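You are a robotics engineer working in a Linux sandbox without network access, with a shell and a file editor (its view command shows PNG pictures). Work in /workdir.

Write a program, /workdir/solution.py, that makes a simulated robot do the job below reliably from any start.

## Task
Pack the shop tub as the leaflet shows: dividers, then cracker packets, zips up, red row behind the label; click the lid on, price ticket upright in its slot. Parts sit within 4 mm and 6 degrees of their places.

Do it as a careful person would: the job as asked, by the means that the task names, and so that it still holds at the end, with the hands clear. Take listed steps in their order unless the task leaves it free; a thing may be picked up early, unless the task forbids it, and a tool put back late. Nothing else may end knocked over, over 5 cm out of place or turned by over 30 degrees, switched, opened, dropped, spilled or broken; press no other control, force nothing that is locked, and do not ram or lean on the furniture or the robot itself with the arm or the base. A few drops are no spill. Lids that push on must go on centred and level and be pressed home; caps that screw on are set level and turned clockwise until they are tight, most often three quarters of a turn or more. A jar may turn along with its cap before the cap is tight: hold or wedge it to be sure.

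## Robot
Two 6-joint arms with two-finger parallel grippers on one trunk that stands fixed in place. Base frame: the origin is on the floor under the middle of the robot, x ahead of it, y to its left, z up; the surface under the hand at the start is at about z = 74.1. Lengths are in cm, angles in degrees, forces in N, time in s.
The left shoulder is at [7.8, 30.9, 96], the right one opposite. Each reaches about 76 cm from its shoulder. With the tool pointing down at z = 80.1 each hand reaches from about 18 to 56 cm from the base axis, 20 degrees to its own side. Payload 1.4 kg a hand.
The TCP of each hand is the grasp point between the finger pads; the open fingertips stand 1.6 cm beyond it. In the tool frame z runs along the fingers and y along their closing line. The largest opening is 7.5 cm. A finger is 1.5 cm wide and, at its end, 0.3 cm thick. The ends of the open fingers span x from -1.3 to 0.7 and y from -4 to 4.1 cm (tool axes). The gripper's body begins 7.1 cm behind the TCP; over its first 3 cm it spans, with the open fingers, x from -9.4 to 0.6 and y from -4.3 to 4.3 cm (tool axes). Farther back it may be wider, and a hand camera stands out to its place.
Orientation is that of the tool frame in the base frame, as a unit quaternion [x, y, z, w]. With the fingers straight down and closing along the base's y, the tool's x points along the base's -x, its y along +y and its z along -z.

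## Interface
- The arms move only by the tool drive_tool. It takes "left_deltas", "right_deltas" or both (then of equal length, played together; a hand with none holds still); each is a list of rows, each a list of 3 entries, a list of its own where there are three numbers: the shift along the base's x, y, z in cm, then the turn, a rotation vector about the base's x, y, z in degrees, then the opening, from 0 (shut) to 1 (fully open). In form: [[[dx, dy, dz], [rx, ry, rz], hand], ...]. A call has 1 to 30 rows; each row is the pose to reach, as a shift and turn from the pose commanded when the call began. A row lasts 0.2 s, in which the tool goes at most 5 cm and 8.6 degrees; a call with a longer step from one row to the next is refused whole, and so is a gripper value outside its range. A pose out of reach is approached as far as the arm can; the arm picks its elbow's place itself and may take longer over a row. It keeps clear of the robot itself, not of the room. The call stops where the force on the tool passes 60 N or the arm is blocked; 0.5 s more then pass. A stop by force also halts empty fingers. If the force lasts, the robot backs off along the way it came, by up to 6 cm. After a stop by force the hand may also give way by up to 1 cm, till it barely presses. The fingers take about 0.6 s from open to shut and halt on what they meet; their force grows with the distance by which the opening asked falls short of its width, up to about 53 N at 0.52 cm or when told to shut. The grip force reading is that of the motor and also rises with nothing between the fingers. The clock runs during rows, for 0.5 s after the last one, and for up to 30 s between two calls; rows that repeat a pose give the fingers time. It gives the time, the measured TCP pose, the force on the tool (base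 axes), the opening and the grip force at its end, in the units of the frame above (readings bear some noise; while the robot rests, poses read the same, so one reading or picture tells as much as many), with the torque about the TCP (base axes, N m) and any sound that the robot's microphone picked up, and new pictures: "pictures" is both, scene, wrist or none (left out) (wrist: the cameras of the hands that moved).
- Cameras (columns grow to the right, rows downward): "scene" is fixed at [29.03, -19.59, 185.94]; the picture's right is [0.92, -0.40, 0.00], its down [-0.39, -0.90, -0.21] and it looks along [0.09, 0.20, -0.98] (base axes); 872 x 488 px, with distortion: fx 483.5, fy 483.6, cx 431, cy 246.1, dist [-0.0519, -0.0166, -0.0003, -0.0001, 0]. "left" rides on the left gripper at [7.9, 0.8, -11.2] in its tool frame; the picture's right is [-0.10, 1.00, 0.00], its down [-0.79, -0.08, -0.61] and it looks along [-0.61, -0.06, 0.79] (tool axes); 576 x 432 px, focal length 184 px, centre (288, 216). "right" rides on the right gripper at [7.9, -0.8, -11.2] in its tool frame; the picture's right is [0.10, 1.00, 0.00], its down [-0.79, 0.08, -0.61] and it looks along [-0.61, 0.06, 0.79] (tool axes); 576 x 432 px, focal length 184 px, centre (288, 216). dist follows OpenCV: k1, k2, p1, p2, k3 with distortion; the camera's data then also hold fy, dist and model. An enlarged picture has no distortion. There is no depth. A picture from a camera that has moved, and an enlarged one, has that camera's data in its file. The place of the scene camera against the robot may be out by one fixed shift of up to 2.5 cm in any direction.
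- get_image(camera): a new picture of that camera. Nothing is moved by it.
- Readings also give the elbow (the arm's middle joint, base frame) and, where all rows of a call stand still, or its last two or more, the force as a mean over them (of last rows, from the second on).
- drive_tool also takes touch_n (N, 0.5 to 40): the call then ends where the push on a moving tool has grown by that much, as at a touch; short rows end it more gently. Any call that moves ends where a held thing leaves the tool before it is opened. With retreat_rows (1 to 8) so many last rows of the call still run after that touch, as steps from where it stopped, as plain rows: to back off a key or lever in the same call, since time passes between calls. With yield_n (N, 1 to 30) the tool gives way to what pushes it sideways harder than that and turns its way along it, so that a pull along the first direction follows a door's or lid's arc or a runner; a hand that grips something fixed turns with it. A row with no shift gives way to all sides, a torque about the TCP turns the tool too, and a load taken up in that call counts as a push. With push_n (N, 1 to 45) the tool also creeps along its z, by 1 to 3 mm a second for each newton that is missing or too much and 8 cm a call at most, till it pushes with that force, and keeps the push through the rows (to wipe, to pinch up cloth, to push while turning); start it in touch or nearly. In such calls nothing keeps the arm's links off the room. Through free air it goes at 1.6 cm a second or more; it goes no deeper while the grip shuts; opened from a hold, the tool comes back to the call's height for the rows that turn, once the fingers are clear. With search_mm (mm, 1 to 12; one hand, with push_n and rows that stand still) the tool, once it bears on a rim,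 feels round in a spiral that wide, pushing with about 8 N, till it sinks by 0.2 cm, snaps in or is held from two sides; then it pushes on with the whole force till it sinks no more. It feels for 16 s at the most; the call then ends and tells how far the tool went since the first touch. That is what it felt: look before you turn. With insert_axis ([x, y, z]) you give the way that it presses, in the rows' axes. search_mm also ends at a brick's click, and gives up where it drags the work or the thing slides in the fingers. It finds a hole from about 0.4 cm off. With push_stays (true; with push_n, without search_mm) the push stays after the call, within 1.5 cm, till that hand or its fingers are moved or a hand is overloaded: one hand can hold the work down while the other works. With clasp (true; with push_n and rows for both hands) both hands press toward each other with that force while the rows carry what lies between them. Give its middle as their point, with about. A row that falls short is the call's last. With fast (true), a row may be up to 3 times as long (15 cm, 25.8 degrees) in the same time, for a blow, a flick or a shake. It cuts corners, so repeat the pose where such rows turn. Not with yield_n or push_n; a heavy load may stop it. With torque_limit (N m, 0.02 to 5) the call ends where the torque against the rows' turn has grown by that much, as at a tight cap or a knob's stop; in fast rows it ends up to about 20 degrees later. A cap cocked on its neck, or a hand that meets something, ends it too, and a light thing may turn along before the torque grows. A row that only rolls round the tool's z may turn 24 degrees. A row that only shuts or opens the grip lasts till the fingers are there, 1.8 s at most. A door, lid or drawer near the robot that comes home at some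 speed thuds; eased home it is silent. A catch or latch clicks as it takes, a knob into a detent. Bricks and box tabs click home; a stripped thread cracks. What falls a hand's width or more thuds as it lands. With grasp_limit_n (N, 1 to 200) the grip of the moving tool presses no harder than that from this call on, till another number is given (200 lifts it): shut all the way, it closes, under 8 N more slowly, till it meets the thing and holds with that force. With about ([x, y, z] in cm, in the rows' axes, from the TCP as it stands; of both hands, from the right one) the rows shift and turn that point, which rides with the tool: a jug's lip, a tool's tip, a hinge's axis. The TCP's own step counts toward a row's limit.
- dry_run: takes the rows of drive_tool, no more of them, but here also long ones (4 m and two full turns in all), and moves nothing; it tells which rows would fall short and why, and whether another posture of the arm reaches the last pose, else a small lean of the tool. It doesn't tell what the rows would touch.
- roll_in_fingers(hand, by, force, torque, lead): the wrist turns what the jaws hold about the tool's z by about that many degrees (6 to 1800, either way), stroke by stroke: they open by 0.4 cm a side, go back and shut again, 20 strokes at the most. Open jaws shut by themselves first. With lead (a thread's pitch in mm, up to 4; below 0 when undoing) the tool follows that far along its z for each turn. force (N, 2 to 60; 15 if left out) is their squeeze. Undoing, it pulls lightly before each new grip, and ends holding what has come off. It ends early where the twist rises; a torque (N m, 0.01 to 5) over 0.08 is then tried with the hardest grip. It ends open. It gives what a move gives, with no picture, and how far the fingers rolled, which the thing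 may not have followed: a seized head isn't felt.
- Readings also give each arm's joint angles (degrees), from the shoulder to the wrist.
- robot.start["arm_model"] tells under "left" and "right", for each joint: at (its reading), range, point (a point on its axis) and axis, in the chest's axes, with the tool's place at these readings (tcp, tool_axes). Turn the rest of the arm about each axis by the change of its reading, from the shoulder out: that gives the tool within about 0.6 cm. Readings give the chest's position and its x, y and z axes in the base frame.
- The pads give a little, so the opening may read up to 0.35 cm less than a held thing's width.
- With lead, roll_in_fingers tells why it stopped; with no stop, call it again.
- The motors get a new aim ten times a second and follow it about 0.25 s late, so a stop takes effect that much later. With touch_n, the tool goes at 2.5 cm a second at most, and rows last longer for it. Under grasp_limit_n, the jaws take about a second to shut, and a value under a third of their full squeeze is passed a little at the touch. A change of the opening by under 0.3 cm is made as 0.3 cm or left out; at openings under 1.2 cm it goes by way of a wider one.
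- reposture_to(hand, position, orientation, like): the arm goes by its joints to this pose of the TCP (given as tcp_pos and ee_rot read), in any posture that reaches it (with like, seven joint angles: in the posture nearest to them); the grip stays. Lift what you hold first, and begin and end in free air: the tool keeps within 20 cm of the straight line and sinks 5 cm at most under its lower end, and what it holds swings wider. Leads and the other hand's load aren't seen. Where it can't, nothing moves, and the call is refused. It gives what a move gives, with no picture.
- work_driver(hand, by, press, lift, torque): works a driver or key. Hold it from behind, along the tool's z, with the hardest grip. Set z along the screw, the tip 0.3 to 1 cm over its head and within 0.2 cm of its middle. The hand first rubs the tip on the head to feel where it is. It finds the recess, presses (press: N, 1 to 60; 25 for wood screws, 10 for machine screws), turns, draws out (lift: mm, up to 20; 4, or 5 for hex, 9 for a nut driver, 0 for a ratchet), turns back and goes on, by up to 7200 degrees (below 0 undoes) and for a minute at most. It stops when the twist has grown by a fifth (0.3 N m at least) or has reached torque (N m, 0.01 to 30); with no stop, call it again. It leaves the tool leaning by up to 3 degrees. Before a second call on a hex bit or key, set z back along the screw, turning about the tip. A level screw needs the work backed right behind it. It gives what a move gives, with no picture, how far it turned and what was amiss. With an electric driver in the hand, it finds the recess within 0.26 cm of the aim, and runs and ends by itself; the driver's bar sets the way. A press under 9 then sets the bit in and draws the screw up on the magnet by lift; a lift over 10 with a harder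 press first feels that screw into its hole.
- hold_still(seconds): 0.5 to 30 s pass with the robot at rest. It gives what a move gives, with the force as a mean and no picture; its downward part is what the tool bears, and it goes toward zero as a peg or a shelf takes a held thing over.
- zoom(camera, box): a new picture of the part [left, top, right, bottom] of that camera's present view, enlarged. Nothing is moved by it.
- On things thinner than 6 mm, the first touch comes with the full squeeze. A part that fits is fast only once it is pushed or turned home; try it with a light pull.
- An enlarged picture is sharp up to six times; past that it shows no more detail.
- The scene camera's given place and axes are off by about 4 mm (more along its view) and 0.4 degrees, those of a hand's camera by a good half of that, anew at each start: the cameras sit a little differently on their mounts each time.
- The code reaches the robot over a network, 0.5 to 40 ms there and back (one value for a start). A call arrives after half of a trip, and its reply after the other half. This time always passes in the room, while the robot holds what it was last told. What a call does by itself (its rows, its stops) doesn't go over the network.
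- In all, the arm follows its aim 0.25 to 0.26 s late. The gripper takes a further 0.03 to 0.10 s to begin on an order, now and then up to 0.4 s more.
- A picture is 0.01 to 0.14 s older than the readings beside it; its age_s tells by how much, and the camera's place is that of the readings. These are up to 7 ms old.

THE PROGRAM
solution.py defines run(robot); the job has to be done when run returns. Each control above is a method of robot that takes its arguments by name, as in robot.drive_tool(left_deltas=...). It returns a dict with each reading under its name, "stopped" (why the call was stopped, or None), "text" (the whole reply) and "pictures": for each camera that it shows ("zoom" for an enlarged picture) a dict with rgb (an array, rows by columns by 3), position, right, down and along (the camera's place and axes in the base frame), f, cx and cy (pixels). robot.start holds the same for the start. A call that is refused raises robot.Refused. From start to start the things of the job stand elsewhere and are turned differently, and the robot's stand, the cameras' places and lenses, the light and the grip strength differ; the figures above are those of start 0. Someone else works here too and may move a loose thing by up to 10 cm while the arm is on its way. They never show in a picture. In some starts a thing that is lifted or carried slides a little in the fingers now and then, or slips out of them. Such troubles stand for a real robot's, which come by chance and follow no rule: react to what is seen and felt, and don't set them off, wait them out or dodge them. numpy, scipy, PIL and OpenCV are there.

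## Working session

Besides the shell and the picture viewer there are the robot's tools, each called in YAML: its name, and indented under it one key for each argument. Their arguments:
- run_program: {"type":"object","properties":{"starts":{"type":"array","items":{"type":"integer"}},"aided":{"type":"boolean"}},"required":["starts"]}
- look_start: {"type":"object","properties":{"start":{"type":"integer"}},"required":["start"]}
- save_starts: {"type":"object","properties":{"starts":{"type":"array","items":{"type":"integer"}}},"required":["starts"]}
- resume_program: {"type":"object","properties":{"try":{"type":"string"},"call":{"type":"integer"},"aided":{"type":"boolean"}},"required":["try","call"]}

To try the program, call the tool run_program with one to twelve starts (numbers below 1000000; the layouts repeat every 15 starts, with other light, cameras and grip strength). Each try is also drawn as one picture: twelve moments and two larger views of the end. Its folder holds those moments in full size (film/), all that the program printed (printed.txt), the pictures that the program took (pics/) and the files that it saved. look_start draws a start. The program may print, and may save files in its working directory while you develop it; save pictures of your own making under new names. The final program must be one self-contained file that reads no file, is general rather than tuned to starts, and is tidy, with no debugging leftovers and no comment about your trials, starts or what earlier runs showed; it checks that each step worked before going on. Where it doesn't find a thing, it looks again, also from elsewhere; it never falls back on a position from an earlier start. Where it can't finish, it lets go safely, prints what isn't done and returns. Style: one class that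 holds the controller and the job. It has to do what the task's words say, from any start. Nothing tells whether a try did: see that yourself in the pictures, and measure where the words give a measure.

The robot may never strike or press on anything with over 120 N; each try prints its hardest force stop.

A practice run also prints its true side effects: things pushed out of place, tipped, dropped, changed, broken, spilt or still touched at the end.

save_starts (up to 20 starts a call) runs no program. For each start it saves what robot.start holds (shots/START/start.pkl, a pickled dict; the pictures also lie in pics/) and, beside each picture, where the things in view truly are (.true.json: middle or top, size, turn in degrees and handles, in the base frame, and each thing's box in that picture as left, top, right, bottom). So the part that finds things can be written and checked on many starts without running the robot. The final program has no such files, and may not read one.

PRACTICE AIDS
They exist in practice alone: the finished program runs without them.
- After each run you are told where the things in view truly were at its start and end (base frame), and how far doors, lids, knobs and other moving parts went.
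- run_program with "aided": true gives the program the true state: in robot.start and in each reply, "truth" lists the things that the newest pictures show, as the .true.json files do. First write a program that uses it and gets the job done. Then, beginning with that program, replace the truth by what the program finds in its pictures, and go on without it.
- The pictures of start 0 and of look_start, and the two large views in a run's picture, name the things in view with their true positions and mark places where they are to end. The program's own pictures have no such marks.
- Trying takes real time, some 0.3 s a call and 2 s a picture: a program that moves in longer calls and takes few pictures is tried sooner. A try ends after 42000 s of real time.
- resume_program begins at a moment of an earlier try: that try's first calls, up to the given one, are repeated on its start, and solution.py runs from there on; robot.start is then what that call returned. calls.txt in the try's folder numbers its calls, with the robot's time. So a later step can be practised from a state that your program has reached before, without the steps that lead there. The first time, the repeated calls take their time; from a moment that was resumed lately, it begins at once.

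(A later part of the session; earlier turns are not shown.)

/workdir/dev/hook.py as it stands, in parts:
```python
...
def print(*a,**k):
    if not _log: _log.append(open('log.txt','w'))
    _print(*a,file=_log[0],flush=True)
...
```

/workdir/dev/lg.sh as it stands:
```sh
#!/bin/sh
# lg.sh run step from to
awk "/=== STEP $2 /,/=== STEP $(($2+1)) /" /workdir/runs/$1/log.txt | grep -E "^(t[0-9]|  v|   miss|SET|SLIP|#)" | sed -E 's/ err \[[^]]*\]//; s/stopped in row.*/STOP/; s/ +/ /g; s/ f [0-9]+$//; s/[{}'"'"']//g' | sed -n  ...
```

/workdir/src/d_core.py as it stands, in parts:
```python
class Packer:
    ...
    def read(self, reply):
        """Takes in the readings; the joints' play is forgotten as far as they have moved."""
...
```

run_program:
  starts: [53,54,55,56,57,58,59,60,61,62,63,64]
  aided: true

```text
start 53: the program ran to its end; ended at 891 s after 624 calls; force stops 0; side effects: none; picture: runs/049_start53/film.png
truly, at the start (base frame, cm): shop tub middle [53.6, -8.3, 78.6], turned -115.0 degrees; red cracker packet middle [47.3, -33.0, 78.6], turned -92.0 degrees; red cracker packet middle [57.4, -26.5, 78.6], turned -92.0 degrees; red cracker packet middle [42.2, -39.7, 78.6], turned -92.0 degrees; orange cracker packet middle [42.8, -25.9, 78.6], turned -92.0 degrees; orange cracker packet middle [56.8, -40.3, 78.6], turned -92.0 degrees; orange cracker packet middle [52.2, -33.2, 78.6], turned -92.0 degrees; green cracker packet middle [52.5, -26.3, 78.6], turned -92.0 degrees; green cracker packet middle [42.5, -32.8, 78.6], turned -92.0 degrees; green cracker packet middle [51.9, -40.1, 78.6], turned -92.0 degrees; white cracker packet middle [57.1, -33.4, 78.6], turned -92.0 degrees; white cracker packet middle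 [47.6, -26.1, 78.6], turned -92.0 degrees; white cracker packet middle [47.0, -39.9, 78.6], turned -92.0 degrees; short divider middle [55.2, 31.1, 77.0], turned -123.0 degrees; short divider middle [57.3, 29.7, 77.0], turned -123.0 degrees; long divider middle [59.4, 28.3, 77.0], turned -123.0 degrees
truly, at the end (base frame, cm): shop tub middle [37.5, -0.3, 78.6], turned -89.0 degrees; red cracker packet middle [33.1, -0.5, 78.4], turned -89.0 degrees; red cracker packet middle [33.0, 5.8, 78.4], turned -89.0 degrees; red cracker packet middle [33.1, -6.7, 78.4], turned -89.0 degrees; orange cracker packet middle [36.2, -6.6, 78.4], turned -89.0 degrees; orange cracker packet middle [36.0, 6.0, 78.4], turned -89.0 degrees; green cracker packet middle [39.1, -6.7, 78.4], turned -89.0 degrees; green cracker packet middle [38.9, 5.8, 78.4], turned -90.0 degrees; white cracker packet middle [41.8, 5.9, 78.4], turned -89.0 degrees; white cracker packet middle [42.0, -6.5, 78.4], turned -89.0 degrees; short divider middle [37.6, -3.5, 76.8], turned -179.0 degrees; short divider middle [37.5, 2.8, 76.8], turned -179.0 degrees; long divider middle [40.5, -0.3, 76.8], turned 90.0 degrees; long divider middle [37.6, -0.3, 76.8], turned 90.0 degrees; long divider middle [34.6, -0.4, 76.8], turned 91.0 degrees; price ticket middle [37.4, -0.3, 87.0], turned 91.0 degrees
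done t 891 pics 271
AUDIT pac12 0.21 y1 t0; div5 0.17 y1 t0; tic1 0.16 y0 t3;
real 1305 s

start 54: the program ran to its end; ended at 1010 s after 624 calls; force stops 0; side effects: none; picture: runs/049_start54/film.png
truly, at the start (base frame, cm): shop tub middle [57.0, -10.2, 78.5], turned -76.0 degrees; red cracker packet middle [47.0, -38.2, 78.5], turned -68.0 degrees; red cracker packet middle [53.6, -27.9, 78.5], turned -68.0 degrees; red cracker packet middle [45.0, -46.6, 78.5], turned -68.0 degrees; orange cracker packet middle [39.7, -33.5, 78.5], turned -68.0 degrees; orange cracker packet middle [58.9, -41.1, 78.5], turned -68.0 degrees; orange cracker packet middle [51.6, -36.4, 78.5], turned -68.0 degrees; green cracker packet middle [49.0, -29.8, 78.5], turned -68.0 degrees; green cracker packet middle [42.4, -40.1, 78.5], turned -68.0 degrees; green cracker packet middle [54.3, -42.9, 78.5], turned -68.0 degrees; white cracker packet middle [56.2, -34.5, 78.5], turned -68.0 degrees; white cracker packet middle [44.4, -31.7, 78.5], turned -68.0 degrees; white cracker packet middle [49.6, -44.8, 78.5], turned -68.0 degrees; short divider middle [50.4, 17.7, 76.8], turned -126.0 degrees; short divider middle [52.5, 16.1, 76.8], turned -126.0 degrees; long divider middle [54.6, 14.6, 76.8], turned -126.0 degrees
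truly, at the end (base frame, cm): shop tub middle [36.5, -1.3, 78.5], turned -90.0 degrees; red cracker packet middle [32.1, -1.4, 78.3], turned 91.0 degrees; red cracker packet middle [32.1, 4.8, 78.3], turned 90.0 degrees; red cracker packet middle [32.1, -7.8, 78.3], turned 90.0 degrees; orange cracker packet middle [35.1, -7.8, 78.3], turned 90.0 degrees; orange cracker packet middle [35.1, 5.0, 78.3], turned 90.0 degrees; green cracker packet middle [38.3, -7.7, 78.3], turned 90.0 degrees; green cracker packet middle [38.0, 5.0, 78.3], turned 90.0 degrees; white cracker packet middle [41.0, 5.0, 78.3], turned 90.0 degrees; white cracker packet middle [41.1, -7.8, 78.3], turned 90.0 degrees; short divider middle [36.6, -4.5, 76.6], turned 0.0 degrees; short divider middle [36.6, 1.8, 76.6], turned 0.0 degrees; long divider middle [39.6, -1.4, 76.6], turned -90.0 degrees; long divider middle [36.6, -1.3, 76.6], turned 90.0 degrees; long divider middle [33.7, -1.4, 76.6], turned 90.0 degrees; price ticket middle [36.6, -1.3, 87.1], turned -89.0 degrees
done t 1010 pics 257
AUDIT pac12 0.31 y1 t0; div5 0.21 y0 t2; tic1 0.13 y1 t0;
real 1412 s

start 55: the program ran to its end; ended at 312 s after 242 calls; force stops 0; side effects: none; picture: runs/049_start55/film.png
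truly, at the start (base frame, cm): shop tub middle [55.3, -2.6, 79.5], turned -88.0 degrees; red cracker packet middle [49.8, -26.5, 79.5], turned -92.0 degrees; red cracker packet middle [59.4, -20.2, 79.5], turned -92.0 degrees; red cracker packet middle [44.9, -33.0, 79.5], turned -92.0 degrees; orange cracker packet middle [45.4, -19.7, 79.5], turned -92.0 degrees; orange cracker packet middle [58.9, -33.5, 79.5], turned -92.0 degrees; orange cracker packet middle [54.5, -26.7, 79.5], turned -92.0 degrees; green cracker packet middle [54.7, -20.1, 79.5], turned -92.0 degrees; green cracker packet middle [45.2, -26.4, 79.5], turned -92.0 degrees; green cracker packet middle [54.3, -33.3, 79.5], turned -92.0 degrees; white cracker packet middle [59.2, -26.8, 79.5], turned -92.0 degrees; white cracker packet middle [50.1, -19.9, 79.5], turned -92.0 degrees; white cracker packet middle [49.6, -33.1, 79.5], turned -92.0 degrees; short divider middle [45.1, 32.4, 77.9], turned -76.0 degrees; short divider middle [47.5, 33.0, 77.9], turned -76.0 degrees; long divider middle [49.8, 33.5, 77.9], turned -76.0 degrees
truly, at the end (base frame, cm): shop tub middle [35.0, -1.0, 79.5], turned -91.0 degrees; red cracker packet middle [49.8, -26.5, 79.5], turned -92.0 degrees; red cracker packet middle [59.4, -20.2, 79.5], turned -92.0 degrees; red cracker packet middle [44.9, -33.0, 79.5], turned -92.0 degrees; orange cracker packet middle [45.4, -19.7, 79.5], turned -92.0 degrees; orange cracker packet middle [58.9, -33.5, 79.5], turned -92.0 degrees; orange cracker packet middle [54.5, -26.7, 79.5], turned -92.0 degrees; green cracker packet middle [54.7, -20.1, 79.5], turned -92.0 degrees; green cracker packet middle [45.2, -26.4, 79.5], turned -92.0 degrees; green cracker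 packet middle [54.3, -33.3, 79.5], turned -92.0 degrees; white cracker packet middle [59.2, -26.8, 79.5], turned -92.0 degrees; white cracker packet middle [50.1, -19.9, 79.5], turned -92.0 degrees; white cracker packet middle [49.6, -33.1, 79.5], turned -92.0 degrees; short divider middle [45.1, 32.4, 77.9], turned -76.0 degrees; short divider middle [47.5, 33.0, 77.9], turned -76.0 degrees; long divider middle [49.8, 33.5, 77.9], turned -76.0 degrees
SETBACK step 1 Setback('the tub could not be brought to the packing place')
SETBACK step 1 Setback('the tub could not be brought to the packing place')
SETBACK step 1 Setback('the tub could not be brought to the packing place')
GAVE UP at 1 fetching the tub
done t 308 pics 119
AUDIT pac12 37.97 y1 t0; div3 37.77 y15 t0;
real 538 s

start 56: the program ran to its end; ended at 785 s after 560 calls; force stops 0; side effects: none; picture: runs/049_start56/film.png
truly, at the start (base frame, cm): shop tub middle [54.2, 1.6, 77.8], turned -74.0 degrees; red cracker packet middle [50.9, -23.7, 77.8], turned -105.0 degrees; red cracker packet middle [61.6, -19.6, 77.8], turned -105.0 degrees; red cracker packet middle [44.8, -28.9, 77.8], turned -105.0 degrees; orange cracker packet middle [48.1, -16.1, 77.8], turned -105.0 degrees; orange cracker packet middle [58.3, -32.4, 77.8], turned -105.0 degrees; orange cracker packet middle [55.4, -24.9, 77.8], turned -105.0 degrees; green cracker packet middle [57.1, -18.5, 77.8], turned -105.0 degrees; green cracker packet middle [46.4, -22.5, 77.8], turned -105.0 degrees; green cracker packet middle [53.8, -31.3, 77.8], turned -105.0 degrees; white cracker packet middle [60.0, -26.0, 77.8], turned -105.0 degrees; white cracker packet middle [52.6, -17.3, 77.8], turned -105.0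 degrees; white cracker packet middle [49.3, -30.1, 77.8], turned -105.0 degrees; short divider middle [36.8, 26.3, 76.3], turned -71.0 degrees; short divider middle [39.1, 27.0, 76.3], turned -71.0 degrees; long divider middle [41.4, 27.8, 76.3], turned -71.0 degrees
truly, at the end (base frame, cm): shop tub middle [38.3, -0.1, 77.8], turned -88.0 degrees; red cracker packet middle [34.3, -0.3, 77.6], turned -88.0 degrees; red cracker packet middle [34.0, 5.6, 77.6], turned -88.0 degrees; red cracker packet middle [34.3, -6.1, 77.6], turned -88.0 degrees; orange cracker packet middle [37.1, -6.1, 77.6], turned -88.0 degrees; orange cracker packet middle [36.8, 5.7, 77.6], turned -89.0 degrees; green cracker packet middle [39.8, -6.0, 77.6], turned -88.0 degrees; green cracker packet middle [39.8, 5.9, 77.6], turned -89.0 degrees; white cracker packet middle [42.6, 5.9, 77.6], turned -88.0 degrees; white cracker packet middle [42.6, -5.9, 77.6], turned -89.0 degrees; short divider middle [38.4, -3.1, 76.1], turned 2.0 degrees; short divider middle [38.3, 2.8, 76.1], turned 2.0 degrees; long divider middle [41.1, 0.0, 76.1], turned -89.0 degrees; long divider middle [38.4, -0.1, 76.1], turned -89.0 degrees; long divider middle [35.6, -0.2, 76.1], turned -88.0 degrees; price ticket middle [38.4, -0.1, 85.8], turned -89.0 degrees
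done t 785 pics 255
AUDIT pac12 0.33 y1 t0; div5 0.15 y1 t0; tic1 0.20 y1 t0; lid1 0.19 y0 t0;
real 1229 s

start 57: the program ran to its end; ended at 397 s after 231 calls; force stops 0; side effects: none; picture: runs/049_start57/film.png
truly, at the start (base frame, cm): shop tub middle [52.6, 11.1, 79.6], turned -80.0 degrees; red cracker packet middle [53.4, -13.5, 79.6], turned -93.0 degrees; red cracker packet middle [63.2, -7.2, 79.6], turned -93.0 degrees; red cracker packet middle [48.3, -20.1, 79.6], turned -93.0 degrees; orange cracker packet middle [48.9, -6.6, 79.6], turned -93.0 degrees; orange cracker packet middle [62.6, -20.7, 79.6], turned -93.0 degrees; orange cracker packet middle [58.1, -13.7, 79.6], turned -93.0 degrees; green cracker packet middle [58.4, -7.0, 79.6], turned -93.0 degrees; green cracker packet middle [48.6, -13.3, 79.6], turned -93.0 degrees; green cracker packet middle [57.8, -20.5, 79.6], turned -93.0 degrees; white cracker packet middle [62.9, -14.0, 79.6], turned -93.0 degrees; white cracker packet middle [53.7, -6.8, 79.6], turned -93.0 degrees; white cracker packet middle [53.1, -20.3, 79.6], turned -93.0 degrees; short divider middle [38.2, 49.0, 78.1], turned -87.0 degrees; short divider middle [40.7, 49.1, 78.1], turned -87.0 degrees; long divider middle [43.1, 49.2, 78.1], turned -87.0 degrees
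truly, at the end (base frame, cm): shop tub middle [37.6, -0.8, 79.6], turned -90.0 degrees; red cracker packet middle [33.3, -0.9, 79.4], turned -90.0 degrees; red cracker packet middle [63.2, -7.2, 79.6], turned -93.0 degrees; red cracker packet middle [33.4, -6.8, 79.4], turned -91.0 degrees; orange cracker packet middle [48.9, -6.6, 79.6], turned -93.0 degrees; orange cracker packet middle [62.6, -20.7, 79.6], turned -93.0 degrees; orange cracker packet middle [58.1, -13.7, 79.6], turned -93.0 degrees; green cracker packet middle [58.4, -7.0, 79.6], turned -93.0 degrees; green cracker packet middle [48.6, -13.3, 79.6], turned -93.0 degrees; green cracker packet middle [57.8, -20.5, 79.6], turned -93.0 degrees; white cracker packet middle [62.9, -14.0, 79.6], turned -93.0 degrees; white cracker packet middle [53.7, -6.8, 79.6], turned -93.0 degrees; white cracker packet middle [53.1, -20.3, 79.6], turned -93.0 degrees; short divider middle [37.5, -3.8, 77.9], turned 180.0 degrees; short divider middle [37.6, 2.3, 77.9], turned 180.0 degrees; long divider middle [40.4, -0.8, 77.9], turned 89.0 degrees
SETBACK step 9 OutOfReach('the tray is out of reach')
SETBACK step 9 OutOfReach('the tray is out of reach')
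SETBACK step 9 OutOfReach('the tray is out of reach')
GAVE UP at 9 red packet
done t 377 pics 101
AUDIT pac12 30.44 y3 t0; div3 0.18 y1 t0;
real 735 s

start 58: the program ran to its end; ended at 901 s after 658 calls; force stops 0; side effects: none; picture: runs/049_start58/film.png
truly, at the start (base frame, cm): shop tub middle [51.0, 13.4, 78.6], turned -70.0 degrees; red cracker packet middle [52.2, -12.2, 78.6], turned -95.0 degrees; red cracker packet middle [62.2, -6.4, 78.6], turned -95.0 degrees; red cracker packet middle [46.9, -18.4, 78.6], turned -95.0 degrees; orange cracker packet middle [48.1, -5.1, 78.6], turned -95.0 degrees; orange cracker packet middle [60.9, -19.7, 78.6], turned -95.0 degrees; orange cracker packet middle [56.9, -12.6, 78.6], turned -95.0 degrees; green cracker packet middle [57.5, -5.9, 78.6], turned -95.0 degrees; green cracker packet middle [47.5, -11.7, 78.6], turned -95.0 degrees; green cracker packet middle [56.2, -19.3, 78.6], turned -95.0 degrees; white cracker packet middle [61.6, -13.1, 78.6], turned -95.0 degrees; white cracker packet middle [52.8, -5.5, 78.6], turned -95.0 degrees; white cracker packet middle [51.5, -18.8, 78.6], turned -95.0 degrees; short divider middle [39.7, 33.7, 77.0], turned -65.0 degrees; short divider middle [41.9, 34.7, 77.0], turned -65.0 degrees; long divider middle [44.1, 35.8, 77.0], turned -65.0 degrees
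truly, at the end (base frame, cm): shop tub middle [35.3, -0.8, 78.6], turned -90.0 degrees; red cracker packet middle [31.1, -0.9, 78.4], turned -90.0 degrees; red cracker packet middle [31.2, 5.0, 78.4], turned -90.0 degrees; red cracker packet middle [31.0, -7.0, 78.4], turned -90.0 degrees; orange cracker packet middle [33.9, -6.9, 78.4], turned -90.0 degrees; orange cracker packet middle [33.9, 5.1, 78.4], turned -90.0 degrees; green cracker packet middle [36.7, -6.8, 78.4], turned -90.0 degrees; green cracker packet middle [36.6, 5.0, 78.4], turned -89.0 degrees; white cracker packet middle [39.4, 5.1, 78.4], turned -90.0 degrees; white cracker packet middle [39.4, -7.0, 78.4], turned -90.0 degrees; short divider middle [35.3, -3.9, 76.8], turned 0.0 degrees; short divider middle [35.3, 2.1, 76.8], turned 0.0 degrees; long divider middle [38.1, -0.8, 76.8], turned -90.0 degrees; long divider middle [35.3, -0.9, 76.8], turned -90.0 degrees; long divider middle [32.5, -0.9, 76.8], turned -90.0 degrees; price ticket middle [35.3, -0.8, 86.7], turned -90.0 degrees
done t 901 pics 296
AUDIT pac12 0.34 y1 t0; div5 0.16 y0 t0; tic1 0.12 y0 t0;
real 1443 s

start 59: the program ran to its end; ended at 838 s after 603 calls; force stops 0; side effects: none; picture: runs/049_start59/film.png
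truly, at the start (base frame, cm): shop tub middle [56.4, -9.2, 78.4], turned -86.0 degrees; red cracker packet middle [49.9, -40.4, 78.4], turned -99.0 degrees; red cracker packet middle [60.3, -35.2, 78.4], turned -99.0 degrees; red cracker packet middle [44.1, -46.3, 78.4], turned -99.0 degrees; orange cracker packet middle [46.3, -33.0, 78.4], turned -99.0 degrees; orange cracker packet middle [58.2, -48.6, 78.4], turned -99.0 degrees; orange cracker packet middle [54.6, -41.2, 78.4], turned -99.0 degrees; green cracker packet middle [55.6, -34.5, 78.4], turned -99.0 degrees; green cracker packet middle [45.2, -39.7, 78.4], turned -99.0 degrees; green cracker packet middle [53.5, -47.8, 78.4], turned -99.0 degrees; white cracker packet middle [59.3, -41.9, 78.4], turned -99.0 degrees; white cracker packet middle [51.0, -33.8, 78.4], turned -99.0 degrees; white cracker packet middle [48.8, -47.1, 78.4], turned -99.0 degrees; short divider middle [43.4, 23.3, 76.9], turned -79.0 degrees; short divider middle [45.8, 23.7, 76.9], turned -79.0 degrees; long divider middle [48.3, 24.2, 76.9], turned -79.0 degrees
truly, at the end (base frame, cm): shop tub middle [38.0, -1.4, 78.4], turned -90.0 degrees; red cracker packet middle [33.9, -1.5, 78.3], turned -90.0 degrees; red cracker packet middle [33.7, 4.7, 78.3], turned -90.0 degrees; red cracker packet middle [33.7, -7.5, 78.3], turned -90.0 degrees; orange cracker packet middle [36.8, -7.5, 78.3], turned -90.0 degrees; orange cracker packet middle [36.6, 4.7, 78.3], turned -90.0 degrees; green cracker packet middle [39.4, -7.5, 78.3], turned -90.0 degrees; green cracker packet middle [39.3, 4.7, 78.3], turned -90.0 degrees; white cracker packet middle [42.4, 4.4, 78.3], turned -90.0 degrees; white cracker packet middle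 [42.4, -7.5, 78.3], turned -90.0 degrees; short divider middle [38.1, -4.4, 76.7], turned 0.0 degrees; short divider middle [38.1, 1.7, 76.7], turned 0.0 degrees; long divider middle [40.9, -1.4, 76.7], turned -90.0 degrees; long divider middle [38.1, -1.3, 76.7], turned -90.0 degrees; long divider middle [35.3, -1.3, 76.7], turned -90.0 degrees; price ticket middle [38.0, -1.4, 86.6], turned -89.0 degrees
done t 838 pics 264
AUDIT pac12 0.34 y0 t0; div5 0.23 y0 t1; tic1 0.11 y1 t0;
real 1231 s

start 60: the program ran to its end; ended at 1087 s after 714 calls; force stops 0; side effects: none; picture: runs/049_start60/film.png
truly, at the start (base frame, cm): shop tub middle [52.2, 3.5, 78.8], turned -78.0 degrees; red cracker packet middle [49.8, -26.6, 78.8], turned -62.0 degrees; red cracker packet middle [55.0, -16.4, 78.8], turned -62.0 degrees; red cracker packet middle [48.8, -34.6, 78.8], turned -62.0 degrees; orange cracker packet middle [42.7, -22.9, 78.8], turned -62.0 degrees; orange cracker packet middle [61.1, -28.1, 78.8], turned -62.0 degrees; orange cracker packet middle [53.9, -24.4, 78.8], turned -62.0 degrees; green cracker packet middle [50.9, -18.6, 78.8], turned -62.0 degrees; green cracker packet middle [45.7, -28.7, 78.8], turned -62.0 degrees; green cracker packet middle [57.0, -30.3, 78.8], turned -62.0 degrees; white cracker packet middle [58.0, -22.3, 78.8], turned -62.0 degrees; white cracker packet middle [46.8, -20.8, 78.8], turned -62.0 degrees; white cracker packet middle [52.9, -32.4, 78.8], turned -62.0 degrees; short divider middle [42.7, 33.9, 77.2], turned -127.0 degrees; short divider middle [44.6, 32.5, 77.2], turned -127.0 degrees; long divider middle [46.5, 31.0, 77.2], turned -127.0 degrees
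truly, at the end (base frame, cm): shop tub middle [37.3, -0.1, 78.8], turned -90.0 degrees; red cracker packet middle [33.1, -0.2, 78.6], turned 90.0 degrees; red cracker packet middle [33.2, 5.6, 78.6], turned 90.0 degrees; red cracker packet middle [33.0, -6.0, 78.6], turned 90.0 degrees; orange cracker packet middle [35.8, -6.0, 78.6], turned 90.0 degrees; orange cracker packet middle [35.8, 5.7, 78.6], turned 90.0 degrees; green cracker packet middle [38.7, -6.1, 78.6], turned 90.0 degrees; green cracker packet middle [38.7, 5.7, 78.6], turned 90.0 degrees; white cracker packet middle [41.4, 5.7, 78.6], turned 90.0 degrees; white cracker packet middle [41.5, -6.1, 78.6], turned 90.0 degrees; short divider middle [37.3, -3.1, 77.0], turned -180.0 degrees; short divider middle [37.3, 2.9, 77.0], turned -180.0 degrees; long divider middle [40.1, -0.1, 77.0], turned 90.0 degrees; long divider middle [37.3, -0.1, 77.0], turned 90.0 degrees; long divider middle [34.5, -0.1, 77.0], turned 90.0 degrees; price ticket middle [37.3, 0.0, 86.8], turned 90.0 degrees
SLIP at step 20 lid t 823.7 [ 64.76  32.93  78.48 -66.28]
SETBACK step 21 Setback('the ticket does not go into its place')
done t 1087 pics 316
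AUDIT pac12 0.27 y0 t0; div5 0.10 y0 t0; tic1 0.16 y0 t0;
real 1541 s

start 61: the program ran to its end; ended at 842 s after 588 calls; force stops 0; side effects: none; picture: runs/049_start61/film.png
truly, at the start (base frame, cm): shop tub middle [57.2, 0.9, 78.8], turned -120.0 degrees; red cracker packet middle [51.0, -24.9, 78.8], turned -131.0 degrees; red cracker packet middle [62.4, -26.0, 78.8], turned -131.0 degrees; red cracker packet middle [43.1, -26.9, 78.8], turned -131.0 degrees; orange cracker packet middle [51.8, -16.9, 78.8], turned -131.0 degrees; orange cracker packet middle [53.7, -36.1, 78.8], turned -131.0 degrees; orange cracker packet middle [54.5, -28.0, 78.8], turned -131.0 degrees; green cracker packet middle [58.8, -23.0, 78.8], turned -131.0 degrees; green cracker packet middle [47.4, -21.9, 78.8], turned -131.0 degrees; green cracker packet middle [50.2, -33.0, 78.8], turned -131.0 degrees; white cracker packet middle [58.1, -31.0, 78.8], turned -131.0 degrees; white cracker packet middle [55.3, -19.9, 78.8], turned -131.0 degrees; white cracker packet middle [46.7, -30.0, 78.8], turned -131.0 degrees; short divider middle [49.9, 27.1, 77.3], turned -83.0 degrees; short divider middle [52.3, 27.4, 77.3], turned -83.0 degrees; long divider middle [54.7, 27.6, 77.3], turned -83.0 degrees
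truly, at the end (base frame, cm): shop tub middle [38.7, -1.9, 78.8], turned -91.0 degrees; red cracker packet middle [34.4, -1.9, 78.6], turned -90.0 degrees; red cracker packet middle [34.7, 4.0, 78.6], turned -91.0 degrees; red cracker packet middle [34.4, -7.9, 78.6], turned -91.0 degrees; orange cracker packet middle [37.3, -7.8, 78.6], turned -91.0 degrees; orange cracker packet middle [37.5, 3.9, 78.6], turned -91.0 degrees; green cracker packet middle [40.1, -7.7, 78.6], turned -91.0 degrees; green cracker packet middle [40.4, 3.9, 78.6], turned -91.0 degrees; white cracker packet middle [43.1, 3.8, 78.6], turned -91.0 degrees; white cracker packet middle [42.9, -7.9, 78.6], turned -91.0 degrees; short divider middle [38.8, -4.9, 77.1], turned -1.0 degrees; short divider middle [38.8, 1.1, 77.1], turned -1.0 degrees; long divider middle [41.6, -1.9, 77.1], turned -91.0 degrees; long divider middle [38.8, -1.9, 77.1], turned -91.0 degrees; long divider middle [36.0, -1.9, 77.1], turned -91.0 degrees; price ticket middle [38.7, -1.8, 86.9], turned -91.0 degrees
done t 842 pics 257
AUDIT pac11 0.25 y1 t0; div5 0.20 y0 t2; tic1 0.12 y0 t0; lid1 0.19 y0 t0;
real 1286 s

start 62: the program ran to its end; ended at 966 s after 624 calls; force stops 0; side effects: none; picture: runs/049_start62/film.png
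truly, at the start (base frame, cm): shop tub middle [53.9, -7.1, 79.5], turned -110.0 degrees; red cracker packet middle [47.9, -34.3, 79.5], turned -65.0 degrees; red cracker packet middle [53.6, -24.0, 79.5], turned -65.0 degrees; red cracker packet middle [46.5, -42.4, 79.5], turned -65.0 degrees; orange cracker packet middle [40.7, -30.2, 79.5], turned -65.0 degrees; orange cracker packet middle [59.4, -36.3, 79.5], turned -65.0 degrees; orange cracker packet middle [52.2, -32.2, 79.5], turned -65.0 degrees; green cracker packet middle [49.3, -26.1, 79.5], turned -65.0 degrees; green cracker packet middle [43.6, -36.3, 79.5], turned -65.0 degrees; green cracker packet middle [55.1, -38.3, 79.5], turned -65.0 degrees; white cracker packet middle [56.5, -30.2, 79.5], turned -65.0 degrees; white cracker packet middle [45.0, -28.1, 79.5], turned -65.0 degrees; white cracker packet middle [50.8, -40.4, 79.5], turned -65.0 degrees; short divider middle [48.8, 22.9, 78.0], turned -97.0 degrees; short divider middle [51.2, 22.6, 78.0], turned -97.0 degrees; long divider middle [53.7, 22.3, 78.0], turned -97.0 degrees
truly, at the end (base frame, cm): shop tub middle [37.7, -1.5, 79.5], turned -90.0 degrees; red cracker packet middle [33.5, -1.4, 79.4], turned 90.0 degrees; red cracker packet middle [33.5, 4.7, 79.4], turned 90.0 degrees; red cracker packet middle [33.2, -7.3, 79.4], turned 90.0 degrees; orange cracker packet middle [36.4, -7.6, 79.4], turned 89.0 degrees; orange cracker packet middle [36.4, 4.5, 79.4], turned 89.0 degrees; green cracker packet middle [39.1, -7.6, 79.4], turned 90.0 degrees; green cracker packet middle [39.2, 4.5, 79.4], turned 89.0 degrees; white cracker packet middle [42.0, 4.6, 79.4], turned 89.0 degrees; white cracker packet middle [42.0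, -7.5, 79.4], turned 90.0 degrees; short divider middle [37.7, -4.5, 77.8], turned 0.0 degrees; short divider middle [37.8, 1.6, 77.8], turned 0.0 degrees; long divider middle [40.6, -1.5, 77.8], turned -91.0 degrees; long divider middle [37.8, -1.5, 77.8], turned -91.0 degrees; long divider middle [34.9, -1.4, 77.8], turned -91.0 degrees; price ticket middle [37.7, -1.4, 87.8], turned -90.0 degrees
done t 966 pics 257
AUDIT pac11 0.39 y1 t0; div5 0.20 y1 t0; tic1 0.11 y0 t0;
real 1343 s

start 63: the program ran to its end; ended at 977 s after 681 calls; force stops 0; side effects: none; picture: runs/049_start63/film.png
truly, at the start (base frame, cm): shop tub middle [57.9, 5.0, 78.4], turned -95.0 degrees; red cracker packet middle [50.2, -17.9, 78.4], turned -96.0 degrees; red cracker packet middle [60.8, -12.0, 78.4], turned -96.0 degrees; red cracker packet middle [44.5, -24.4, 78.4], turned -96.0 degrees; orange cracker packet middle [46.0, -10.4, 78.4], turned -96.0 degrees; orange cracker packet middle [59.3, -26.0, 78.4], turned -96.0 degrees; orange cracker packet middle [55.1, -18.5, 78.4], turned -96.0 degrees; green cracker packet middle [55.9, -11.5, 78.4], turned -96.0 degrees; green cracker packet middle [45.3, -17.4, 78.4], turned -96.0 degrees; green cracker packet middle [54.4, -25.5, 78.4], turned -96.0 degrees; white cracker packet middle [60.1, -19.0, 78.4], turned -96.0 degrees; white cracker packet middle [51.0, -10.9, 78.4], turned -96.0 degrees; white cracker packet middle [49.5, -24.9, 78.4], turned -96.0 degrees; short divider middle [45.9, 32.4, 76.8], turned -118.0 degrees; short divider middle [48.2, 31.2, 76.8], turned -118.0 degrees; long divider middle [50.4, 30.0, 76.8], turned -118.0 degrees
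truly, at the end (base frame, cm): shop tub middle [35.2, 1.5, 78.4], turned -90.0 degrees; red cracker packet middle [30.8, 1.4, 78.2], turned -90.0 degrees; red cracker packet middle [30.9, 7.6, 78.2], turned -90.0 degrees; red cracker packet middle [30.7, -4.8, 78.2], turned -89.0 degrees; orange cracker packet middle [33.9, -4.8, 78.2], turned -90.0 degrees; orange cracker packet middle [33.7, 7.7, 78.2], turned -90.0 degrees; green cracker packet middle [36.8, -5.0, 78.2], turned -90.0 degrees; green cracker packet middle [36.8, 7.6, 78.2], turned -90.0 degrees; white cracker packet middle [39.9, 7.6, 78.2], turned -90.0 degrees; white cracker packet middle [39.7, -4.9, 78.2], turned -90.0 degrees; short divider middle [35.3, -1.7, 76.6], turned 180.0 degrees; short divider middle [35.3, 4.6, 76.6], turned -180.0 degrees; long divider middle [38.2, 1.4, 76.6], turned -90.0 degrees; long divider middle [35.2, 1.4, 76.6], turned -90.0 degrees; long divider middle [32.3, 1.5, 76.6], turned -90.0 degrees; price ticket middle [35.3, 1.4, 86.9], turned 90.0 degrees
done t 977 pics 304
AUDIT pac12 0.33 y1 t0; div5 0.17 y0 t0; tic1 0.21 y0 t0;
real 1461 s

start 64: the program ran to its end; ended at 964 s after 641 calls; force stops 0; side effects: none; picture: runs/049_start64/film.png
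truly, at the start (base frame, cm): shop tub middle [53.6, -2.4, 78.6], turned -71.0 degrees; red cracker packet middle [53.7, -30.5, 78.6], turned -60.0 degrees; red cracker packet middle [58.5, -19.9, 78.6], turned -60.0 degrees; red cracker packet middle [53.0, -38.7, 78.6], turned -60.0 degrees; orange cracker packet middle [46.3, -27.1, 78.6], turned -60.0 degrees; orange cracker packet middle [65.3, -31.5, 78.6], turned -60.0 degrees; orange cracker packet middle [57.8, -28.1, 78.6], turned -60.0 degrees; green cracker packet middle [54.5, -22.3, 78.6], turned -60.0 degrees; green cracker packet middle [49.7, -32.9, 78.6], turned -60.0 degrees; green cracker packet middle [61.2, -33.9, 78.6], turned -60.0 degrees; white cracker packet middle [61.9, -25.7, 78.6], turned -60.0 degrees; white cracker packet middle [50.4, -24.7, 78.6], turned -60.0 degrees; white cracker packet middle [57.1, -36.3, 78.6], turned -60.0 degrees; short divider middle [42.9, 23.7, 77.1], turned -74.0 degrees; short divider middle [45.3, 24.4, 77.1], turned -74.0 degrees; long divider middle [47.7, 25.1, 77.1], turned -74.0 degrees
truly, at the end (base frame, cm): shop tub middle [38.3, -0.6, 78.6], turned -89.0 degrees; red cracker packet middle [33.9, -0.7, 78.4], turned 91.0 degrees; red cracker packet middle [33.8, 5.3, 78.4], turned 91.0 degrees; red cracker packet middle [34.1, -6.7, 78.4], turned 91.0 degrees; orange cracker packet middle [36.9, -6.8, 78.4], turned 91.0 degrees; orange cracker packet middle [36.7, 5.3, 78.4], turned 91.0 degrees; green cracker packet middle [39.8, -6.8, 78.4], turned 90.0 degrees; green cracker packet middle [39.7, 5.3, 78.4], turned 91.0 degrees; white cracker packet middle [42.3, 5.4, 78.4], turned 91.0 degrees; white cracker packet middle [42.6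, -6.7, 78.4], turned 91.0 degrees; short divider middle [38.3, -3.7, 76.9], turned 0.0 degrees; short divider middle [38.3, 2.4, 76.9], turned 0.0 degrees; long divider middle [41.1, -0.7, 76.9], turned -90.0 degrees; long divider middle [38.3, -0.6, 76.9], turned -89.0 degrees; long divider middle [35.5, -0.7, 76.9], turned -89.0 degrees; price ticket middle [38.3, -0.6, 86.8], turned -89.0 degrees
done t 964 pics 274
AUDIT pac12 0.33 y1 t0; div5 0.20 y1 t1; tic1 0.06 y0 t0;
real 1367 s
```

```bash
cd /workdir && cat > dev/aud.py <<'E'
import re,sys,glob,numpy as np
np.set_printoptions(precision=2,suppress=True,linewidth=200)
D={}
for d in sorted(glob.glob('/workdir/runs/%s_*'%sys.argv[1])):
    for n,v in re.findall(r'audit (.*?) \[(.*?)\]',open(d+'/log.txt').read()):
        v=np.array(v.split(),float)
        if np.abs(v).max()<2:
            D.setdefault(n,[]).append(v)
            if np.linalg.norm(v)>.3: print(d[-2:],n,v)
for n,v in D.items(): v=np.array(v); print(n,len(v),v.mean(0),v.std(0),np.abs(v).max(0))
E
python3 dev/aud.py 049; grep -h "#TEXT" runs/049_*/log.txt | sed -E 's/[0-9.]+/N/g' | cut -c1-170 | sort | uniq -c | sort -rn | head; sh dev/lg.sh 049_start55 1 1 50
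```

```text
54 green cracker packet [0.05 0.29 0.08]
56 green cracker packet [0.02 0.31 0.06]
56 white cracker packet [0.12 0.3  0.06]
58 green cracker packet [ 0.31 -0.12  0.06]
59 white cracker packet [0.28 0.11 0.17]
62 red cracker packet [-0.3  -0.19  0.17]
63 white cracker packet [0.22 0.22 0.07]
63 white cracker packet [0.29 0.12 0.07]
64 white cracker packet [ 0.17 -0.28  0.07]
red cracker packet 32 [0.06 0.03 0.09] [0.12 0.1  0.04] [0.3  0.22 0.17]
orange cracker packet 29 [0.05 0.05 0.08] [0.09 0.1  0.04] [0.2  0.24 0.17]
green cracker packet 30 [0.07 0.02 0.09] [0.1  0.11 0.04] [0.31 0.31 0.17]
white cracker packet 29 [0.09 0.02 0.09] [0.09 0.13 0.04] [0.29 0.3  0.17]
short divider 22 [0.02 0.04 0.07] [0.09 0.06 0.05] [0.16 0.16 0.13]
long divider 31 [0.02 0.05 0.07] [0.06 0.06 0.05] [0.15 0.19 0.13]
price ticket 10 [-0.02  0.02 -0.11] [0.06 0.06 0.04] [0.1  0.1  0.17]
shop tub lid 2 [ 0.    0.   -0.19] [0. 0. 0.] [0.   0.   0.19]
t93.5 l [54.57 7.55 87.8 ] w 2.6 F [-1.8 1.4 -1.1] 
 v027 l track tub ok sc 0.95 n 202 sur 16.8 d [ 0.49 -0.82 0.25 -0.04 -0.23 -0.52]
t95.1 l [54.62 7.8 85.43] w 2.6 F [ 2. -1. -0.1] 
t96.6 l [54.67 7.6 83.13] w 2.6 F [0.1 0.8 1.4] touch_n: 12 
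t98.4 l [54.55 7.59 82.93] w 0.25 F [ 1.7 -0.1 -0.1] grasp_limit_n: 30 
t104.2 l [34. 8.51 83.31] w 0.25 F [-0.8 -0.2 -1. ] 
t105.3 l [34.29 8.2 83.45] w 2.65 F [-0.5 1.1 -0.2] 
t107.0 l [34.31 8.14 92.08] w 2.65 F [-0.5 0.5 -0.8] 
 v028 l track tub ok sc 0.86 n 190 sur 3.6 d [-0.46 0.04 -0.11 -0.62 -0.14 0.25]
 v029 r track tub FAIL sc 0.31 n 69 sur 2.6 d [ 0.83 -1.06 -0.21 -0.38 0.07 -0.58]
 v030 r cand 1.6s [ 32.76 -1.91 73.84 -90.89] tub ok sc 0.96 n 213 sur 0.5 d [0. 0. 0. 0. 0. 0.]
 v031 r cand 1.5s [ 32.77 -1.92 73.85 -90.89] tub ok sc 0.96 n 213 sur 0.6 d [0. 0. 0. 0. 0. 0.]
t111.4 l [32.76 7.47 88.12] w 2.65 F [-1.4 0.9 -0.3] 
 v032 l track tub FAIL sc 0.32 n 70 sur 1.5 d [-0.86 0.38 -0.07 -0.08 0.05 0.94]
 v033 l cand 3.2s [ 37.19 -1.04 73.88 -89.92] tub ok sc 0.88 n 186 sur 1.1 d [0. 0. 0. 0. 0. 0.]
 v034 l cand 2.1s [ 37.19 -1.04 73.88 -89.95] tub ok sc 0.90 n 189 sur 1.3 d [0. 0. 0. 0. 0. 0.]
t115.2 l [37.56 8.51 87.7 ] w 2.65 F [-0.4 0.3 0.9] 
 v035 l track tub ok sc 0.87 n 188 sur 1.4 d [-0.07 -0.13 -0.07 -0.32 -0.03 0.17]
t116.8 l [37.21 8.37 85.59] w 2.65 F [-0.6 0.4 0.9] 
t118.3 l [37.38 8.12 82.78] w 2.65 F [-0.2 -0.8 0.9] touch_n: 12 
t120.6 l [37.4 8.1 82.74] w 0.25 F [-0.5 0.4 -0.2] grasp_limit_n: 30 
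t121.9 l [36.88 8.48 82.92] w 0.25 F [ 0.3 0. -0.9] 
t123.0 l [37.01 8.37 82.93] w 2.55 F [-0.3 0.8 0.4] 
t124.7 l [36.76 8.53 91.86] w 2.55 F [ 1.1 0.3 -0.9] 
 v036 l track tub ok sc 0.90 n 199 sur 0.5 d [-0.14 -0.41 -0.02 -0.21 0.01 -0.13]
 v037 r track tub FAIL sc 0.19 n 42 sur 0.9 d [ 0.71 0.26 -0.02 -0.02 0.05 -0.75]
 v038 r cand 1.4s [ 32.51 -1.55 73.98 -90.64] tub ok sc 0.96 n 213 sur 0.3 d [0. 0. 0. 0. 0. 0.]
 v039 r cand 2.4s [ 32.51 -1.55 73.99 -90.64] tub ok sc 0.96 n 213 sur 0.1 d [0. 0. 0. 0. 0. 0.]
t129.3 l [32.72 7.71 87.98] w 2.55 F [ 0.8 -0.8 -0.2] 
 v040 l track tub FAIL sc 0.32 n 68 sur 1.9 d [-0.69 0.56 -0.01 -0.02 -0.01 0.83]
 v041 l cand 2.5s [ 36.8 -0.88 73.95 -89.84] tub ok sc 0.88 n 185 sur 0.5 d [0. 0. 0. 0. 0. 0.]
 v042 l cand 3.8s [ 36.79 -0.88 73.95 -89.87] tub ok sc 0.86 n 182 sur 0.9 d [0. 0. 0. 0. 0. 0.]
t133.0 l [36.64 8.44 88.06] w 2.55 F [-0.4 0. -0.1] 
 v043 l track tub ok sc 0.87 n 187 sur 0.8 d [-0.11 0.02 -0.04 -0.13 0.03 0.24]
t134.7 l [37.12 8.46 85.38] w 2.55 F [-0.9 0.2 0.5] 
t136.2 l [36.79 8.42 82.76] w 2.55 F [ 0.6 -0.1 0.9] touch_n: 12 
t136.9 l [36.87 8.49 82.84] w 2.55 F [ 0.2 0.4 -0.4] 
t139.2 l [36.86 8.48 82.83] w 0.25 F [-0.5 0.4 0.7] grasp_limit_n: 30 
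t140.5 l [37.01 8.57 83.12] w 0.25 F [-0.6 -0.4 -1.1] 
t141.6 l [36.96 8.54 83.01] w 2.55 F [-0.2 -0.5 -0.8] 
t143.3 l [37.09 8.47 92.1 ] w 2.55 F [ 1.1 -1. 0.1] 
 v044 l track tub ok sc 0.87 n 193 sur 0.4 d [ 0.11 0.06 0.02 -0.12 -0.11 -0.12]
 v045 r track tub FAIL sc 0.19 n 42 sur 1.1 d [ 0.77 0.35 -0.02 -0.01 0.04 -0.87]
 v046 r cand 1.6s [ 32.66 -1.48 73.99 -90.96] tub ok sc 0.96 n 213 sur 0.0 d [0. 0. 0. 0. 0. 0.]
 v047 r cand 2.7s [ 32.67 -1.48 73.99 -90.97] tub ok sc 0.96 n 213 sur 0.3 d [0. 0. 0. 0. 0. 0.]
t148.1 l [32.74 7.75 88.01] w 2.55 F [ 0.6 0.2 -1.3] 
 v048 l track tub FAIL sc 0.34 n 72 sur 2.6 d [-0.75 0.49 -0.06 -0.07 0.1 0.82]
 v049 l cand 3.3s [ 36.98 -0.79 73.93 -90.16] tub ok sc 0.88 n 187 sur 0.5 d [0. 0. 0. 0. 0. 0.]
 v050 l cand 4.5s [ 36.97 -0.78 73.94 -90.17] tub ok sc 0.90 n 189 sur 0.5 d [0. 0. 0. 0. 0. 0.]
t151.9 l [37.1 8.67 87.9 ] w 2.55 F [-0.9 1. -0.1] 
```

```bash
cd /workdir && sh dev/lg.sh 049_start55 0 | grep -v "^t" | cut -c1-120; tail -n 32 runs/049_start55/log.txt | grep -v audit | cut -c1-250; for r in runs/049_*; do echo $r $(grep -E "^left off" $r/log.txt | sed -E 's/.*base (\[[^]]*\]).*/\1/')  $(grep -E "^(left|right) off" $r/log.txt | sed -E 's/^\w+ off (\[[^]]*\]).*/\1/'); done
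```

```text
 v001 r cand 1.5s [ 55.21 -25.24 76.04 -91.14] tray ok sc 0.80 n 231 sur 2.1 d [0. 0. 0. 0. 0. 0.]
 v002 r cand 1.3s [ 55.22 -25.22 76.06 -90.89] tray ok sc 0.84 n 235 sur 2.2 d [0. 0. 0. 0. 0. 0.]
 v003 r track tray ok sc 0.76 n 172 sur 2.3 d [ 0.47 -0.18 0.27 0.23 -0.3 -0.18]
 v004 r track tray ok sc 0.89 n 285 sur 0.8 d [ 0.07 -0.06 0.07 0.17 -0.06 0.12]
 v005 r JOLT tray ok sc 0.50 n 123 sur 9.3 d [-0.89 1.14 0. 0.19 0. 1.02]
 v006 r JOLT tray ok sc 0.65 n 158 sur 5.2 d [ 0.58 -0.86 0.05 0.04 -0.08 -0.76]
 v007 r track tray ok sc 0.93 n 175 sur 0.7 d [ 0.14 0.07 0.12 0.15 -0.02 -0.24]
 v008 r track tray ok sc 0.81 n 189 sur 1.5 d [ 0.32 -0.05 -0.05 -0.06 -0.19 -0.27]
 v010 r track tray ok sc 0.84 n 279 sur 1.1 d [ 0.19 -0.15 -0.1 -0.18 -0.11 -0.17]
 v012 r track tray ok sc 0.96 n 189 sur 0.4 d [ 0.13 0.05 0.04 0.08 -0.04 -0.02]
 v014 r cand 4.4s [ 54.51 -1.88 73.82 -86.89] tub ok sc 0.85 n 188 sur 1.7 d [0. 0. 0. 0. 0. 0.]
 v015 r cand 2.9s [ 54.52 -1.86 73.84 -86.84] tub ok sc 0.95 n 211 sur 2.9 d [0. 0. 0. 0. 0. 0.]
 v016 l cand 8.4s [ 48.14 32.83 72.56 -75.47] rack ok sc 0.96 n 434 sur 2.4 d [0. 0. 0. 0. 0. 0.]
 v017 l cand 7.4s [ 48.1 32.83 72.62 -75.47] rack ok sc 0.98 n 445 sur 2.4 d [0. 0. 0. 0. 0. 0.]
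 v018 l track rack ok sc 0.98 n 448 sur 1.6 d [ 0. 0. 0.22 -0. -0.04 -0.07]
 v019 l track rack ok sc 0.97 n 490 sur 1.4 d [ 0.07 -0.22 0.11 -0.07 -0.26 -0.05]
 v020 l track rack ok sc 0.88 n 450 sur 11.4 d [ 0.45 -0.44 0.12 0.12 0.01 -0.57]
 v021 l track rack ok sc 0.96 n 470 sur 1.0 d [ 0.11 0.28 0.05 0.3 -0.05 -0.03]
 v022 l track rack ok sc 0.97 n 453 sur 2.1 d [-0.21 0.34 0.24 0.49 0.17 0.2 ]
 v023 l cand 5.2s [ 81.75 38.35 73.72 -114.56] lid ok sc 0.80 n 93 sur 0.8 d [0. 0. 0. 0. 0. 0.]
 v024 l cand 2.7s [ 81.08 38.51 73.97 -114.86] lid ok sc 1.00 n 116 sur 1.3 d [0. 0. 0. 0. 0. 0.]
 v025 l cand 4.3s [ 57.94 -1.56 73.62 -86.9 ] tub ok sc 0.82 n 182 sur 2.3 d [0. 0. 0. 0. 0. 0.]
 v026 l cand 4.0s [ 57.93 -1.57 73.63 -86.94] tub ok sc 0.86 n 191 sur 3.3 d [0. 0. 0. 0. 0. 0.]
  File "solution.py", line 1268, in fetch_tub
    raise Setback('the tub could not be brought to the packing place')
<run_path>.Setback: the tub could not be brought to the packing place

SETBACK step 1 Setback('the tub could not be brought to the packing place')
SAVED fail t 308.2 call 239
GAVE UP at 1 fetching the tub
scale -0.0319 0.0033
left off [ 0.09  0.08  0.29 -4.52  3.93 -0.82] [0.81 0.28 0.54 0.54 0.18 0.36] base [ 0.01 -0.47 -0.46] seat [-0.13 -0.01 -0.02 -0.3  -0.2  -0.09] [0.09 0.12 0.13 0.14 0.19 0.21]
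right off [ 0.07  0.04 -0.14  5.46  1.23  0.65] [0.95 0.24 0.64 0.68 0.23 0.41] base [ 0.    0.   -1.29] seat [-0.05 -0.07  0.26  0.03  0.02  0.04] [0.11 0.14 0.14 0.16 0.21 0.23]
tub [ 32.75  -1.18  74.   -91.32]
rack [ 51.72  35.31  74.   -75.43]
tray [ 50.31 -27.71  74.01 -91.96]
lid [  80.83   38.57   74.   -114.5 ]
done t 308 pics 119
AUDIT pac12 37.97 y1 t0; div3 37.77 y15 t0;
real 538 s
runs/049_start53 [ 0.23 -0.12 0.21] [-0.71 0.17 0.22 0.56 -2.93 2.2 ] [-0.29 0.13 -0.15 1.59 1.32 -4.83]
runs/049_start54 [0.52 0.19 0.33] [-0.27 0.08 0.17 -0.09 -1.15 -1.3 ] [-0.57 0.5 -0.17 -0.58 -0.47 2.78]
runs/049_start55 [ 0.01 -0.47 -0.46] [ 0.09 0.08 0.29 -4.52 3.93 -0.82] [ 0.07 0.04 -0.14 5.46 1.23 0.65]
runs/049_start56 [-0.12 0.09 0.56] [ 0.11 0.04 -0.22 0.56 -0.56 2.91] [-0.18 0.3 -0.25 2.13 1.84 -0.53]
runs/049_start57 [ 0.83 0.24 -1.13] [-0.35 0.43 -0.43 1.44 -0.44 2.75] [ 0.35 0.28 -0.4 -1.32 0.19 -3.89]
runs/049_start58 [-0.27 0.13 0.22] [ 0.71 -0.02 -0.15 -2.1 0.67 3. ] [-0.09 0.37 0.21 -0.58 1.51 3.55]
runs/049_start59 [-0.91 0.07 0.16] [ 0.05 0.53 -1.01 1.82 0.63 1.16] [-0.17 0.23 -0.13 2.86 -0.48 -0.93]
runs/049_start60 [-0.58 0.09 -0.29] [ 0.99 0.31 -0.98 1.19 0.86 3.61] [-0.28 0.63 -0.73 4.13 1.78 -1. ]
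runs/049_start61 [-0.73 0.36 -0.2 ] [ 0.79 0.44 -0.58 1.22 2.88 3.64] [-0.33 0.35 -0.23 2.35 -1.17 3.03]
runs/049_start62 [-0.37 0.01 -0.8 ] [0.46 0.04 0.08 0.17 2. 2.84] [-0.64 0.13 -0.16 1.34 -0.42 2.17]
runs/049_start63 [ 0.33 -0.01 0.54] [-0.54 0.16 -0.17 -0.24 -1.16 -3.34] [-0.17 0.68 -0.16 -1.62 -0.35 0.68]
runs/049_start64 [-0.18 0.25 -0.11] [ 0.29 0.11 -0.44 1.68 0.39 3.97] [-0.44 0.16 -0.24 2.25 0.26 -1.22]
```

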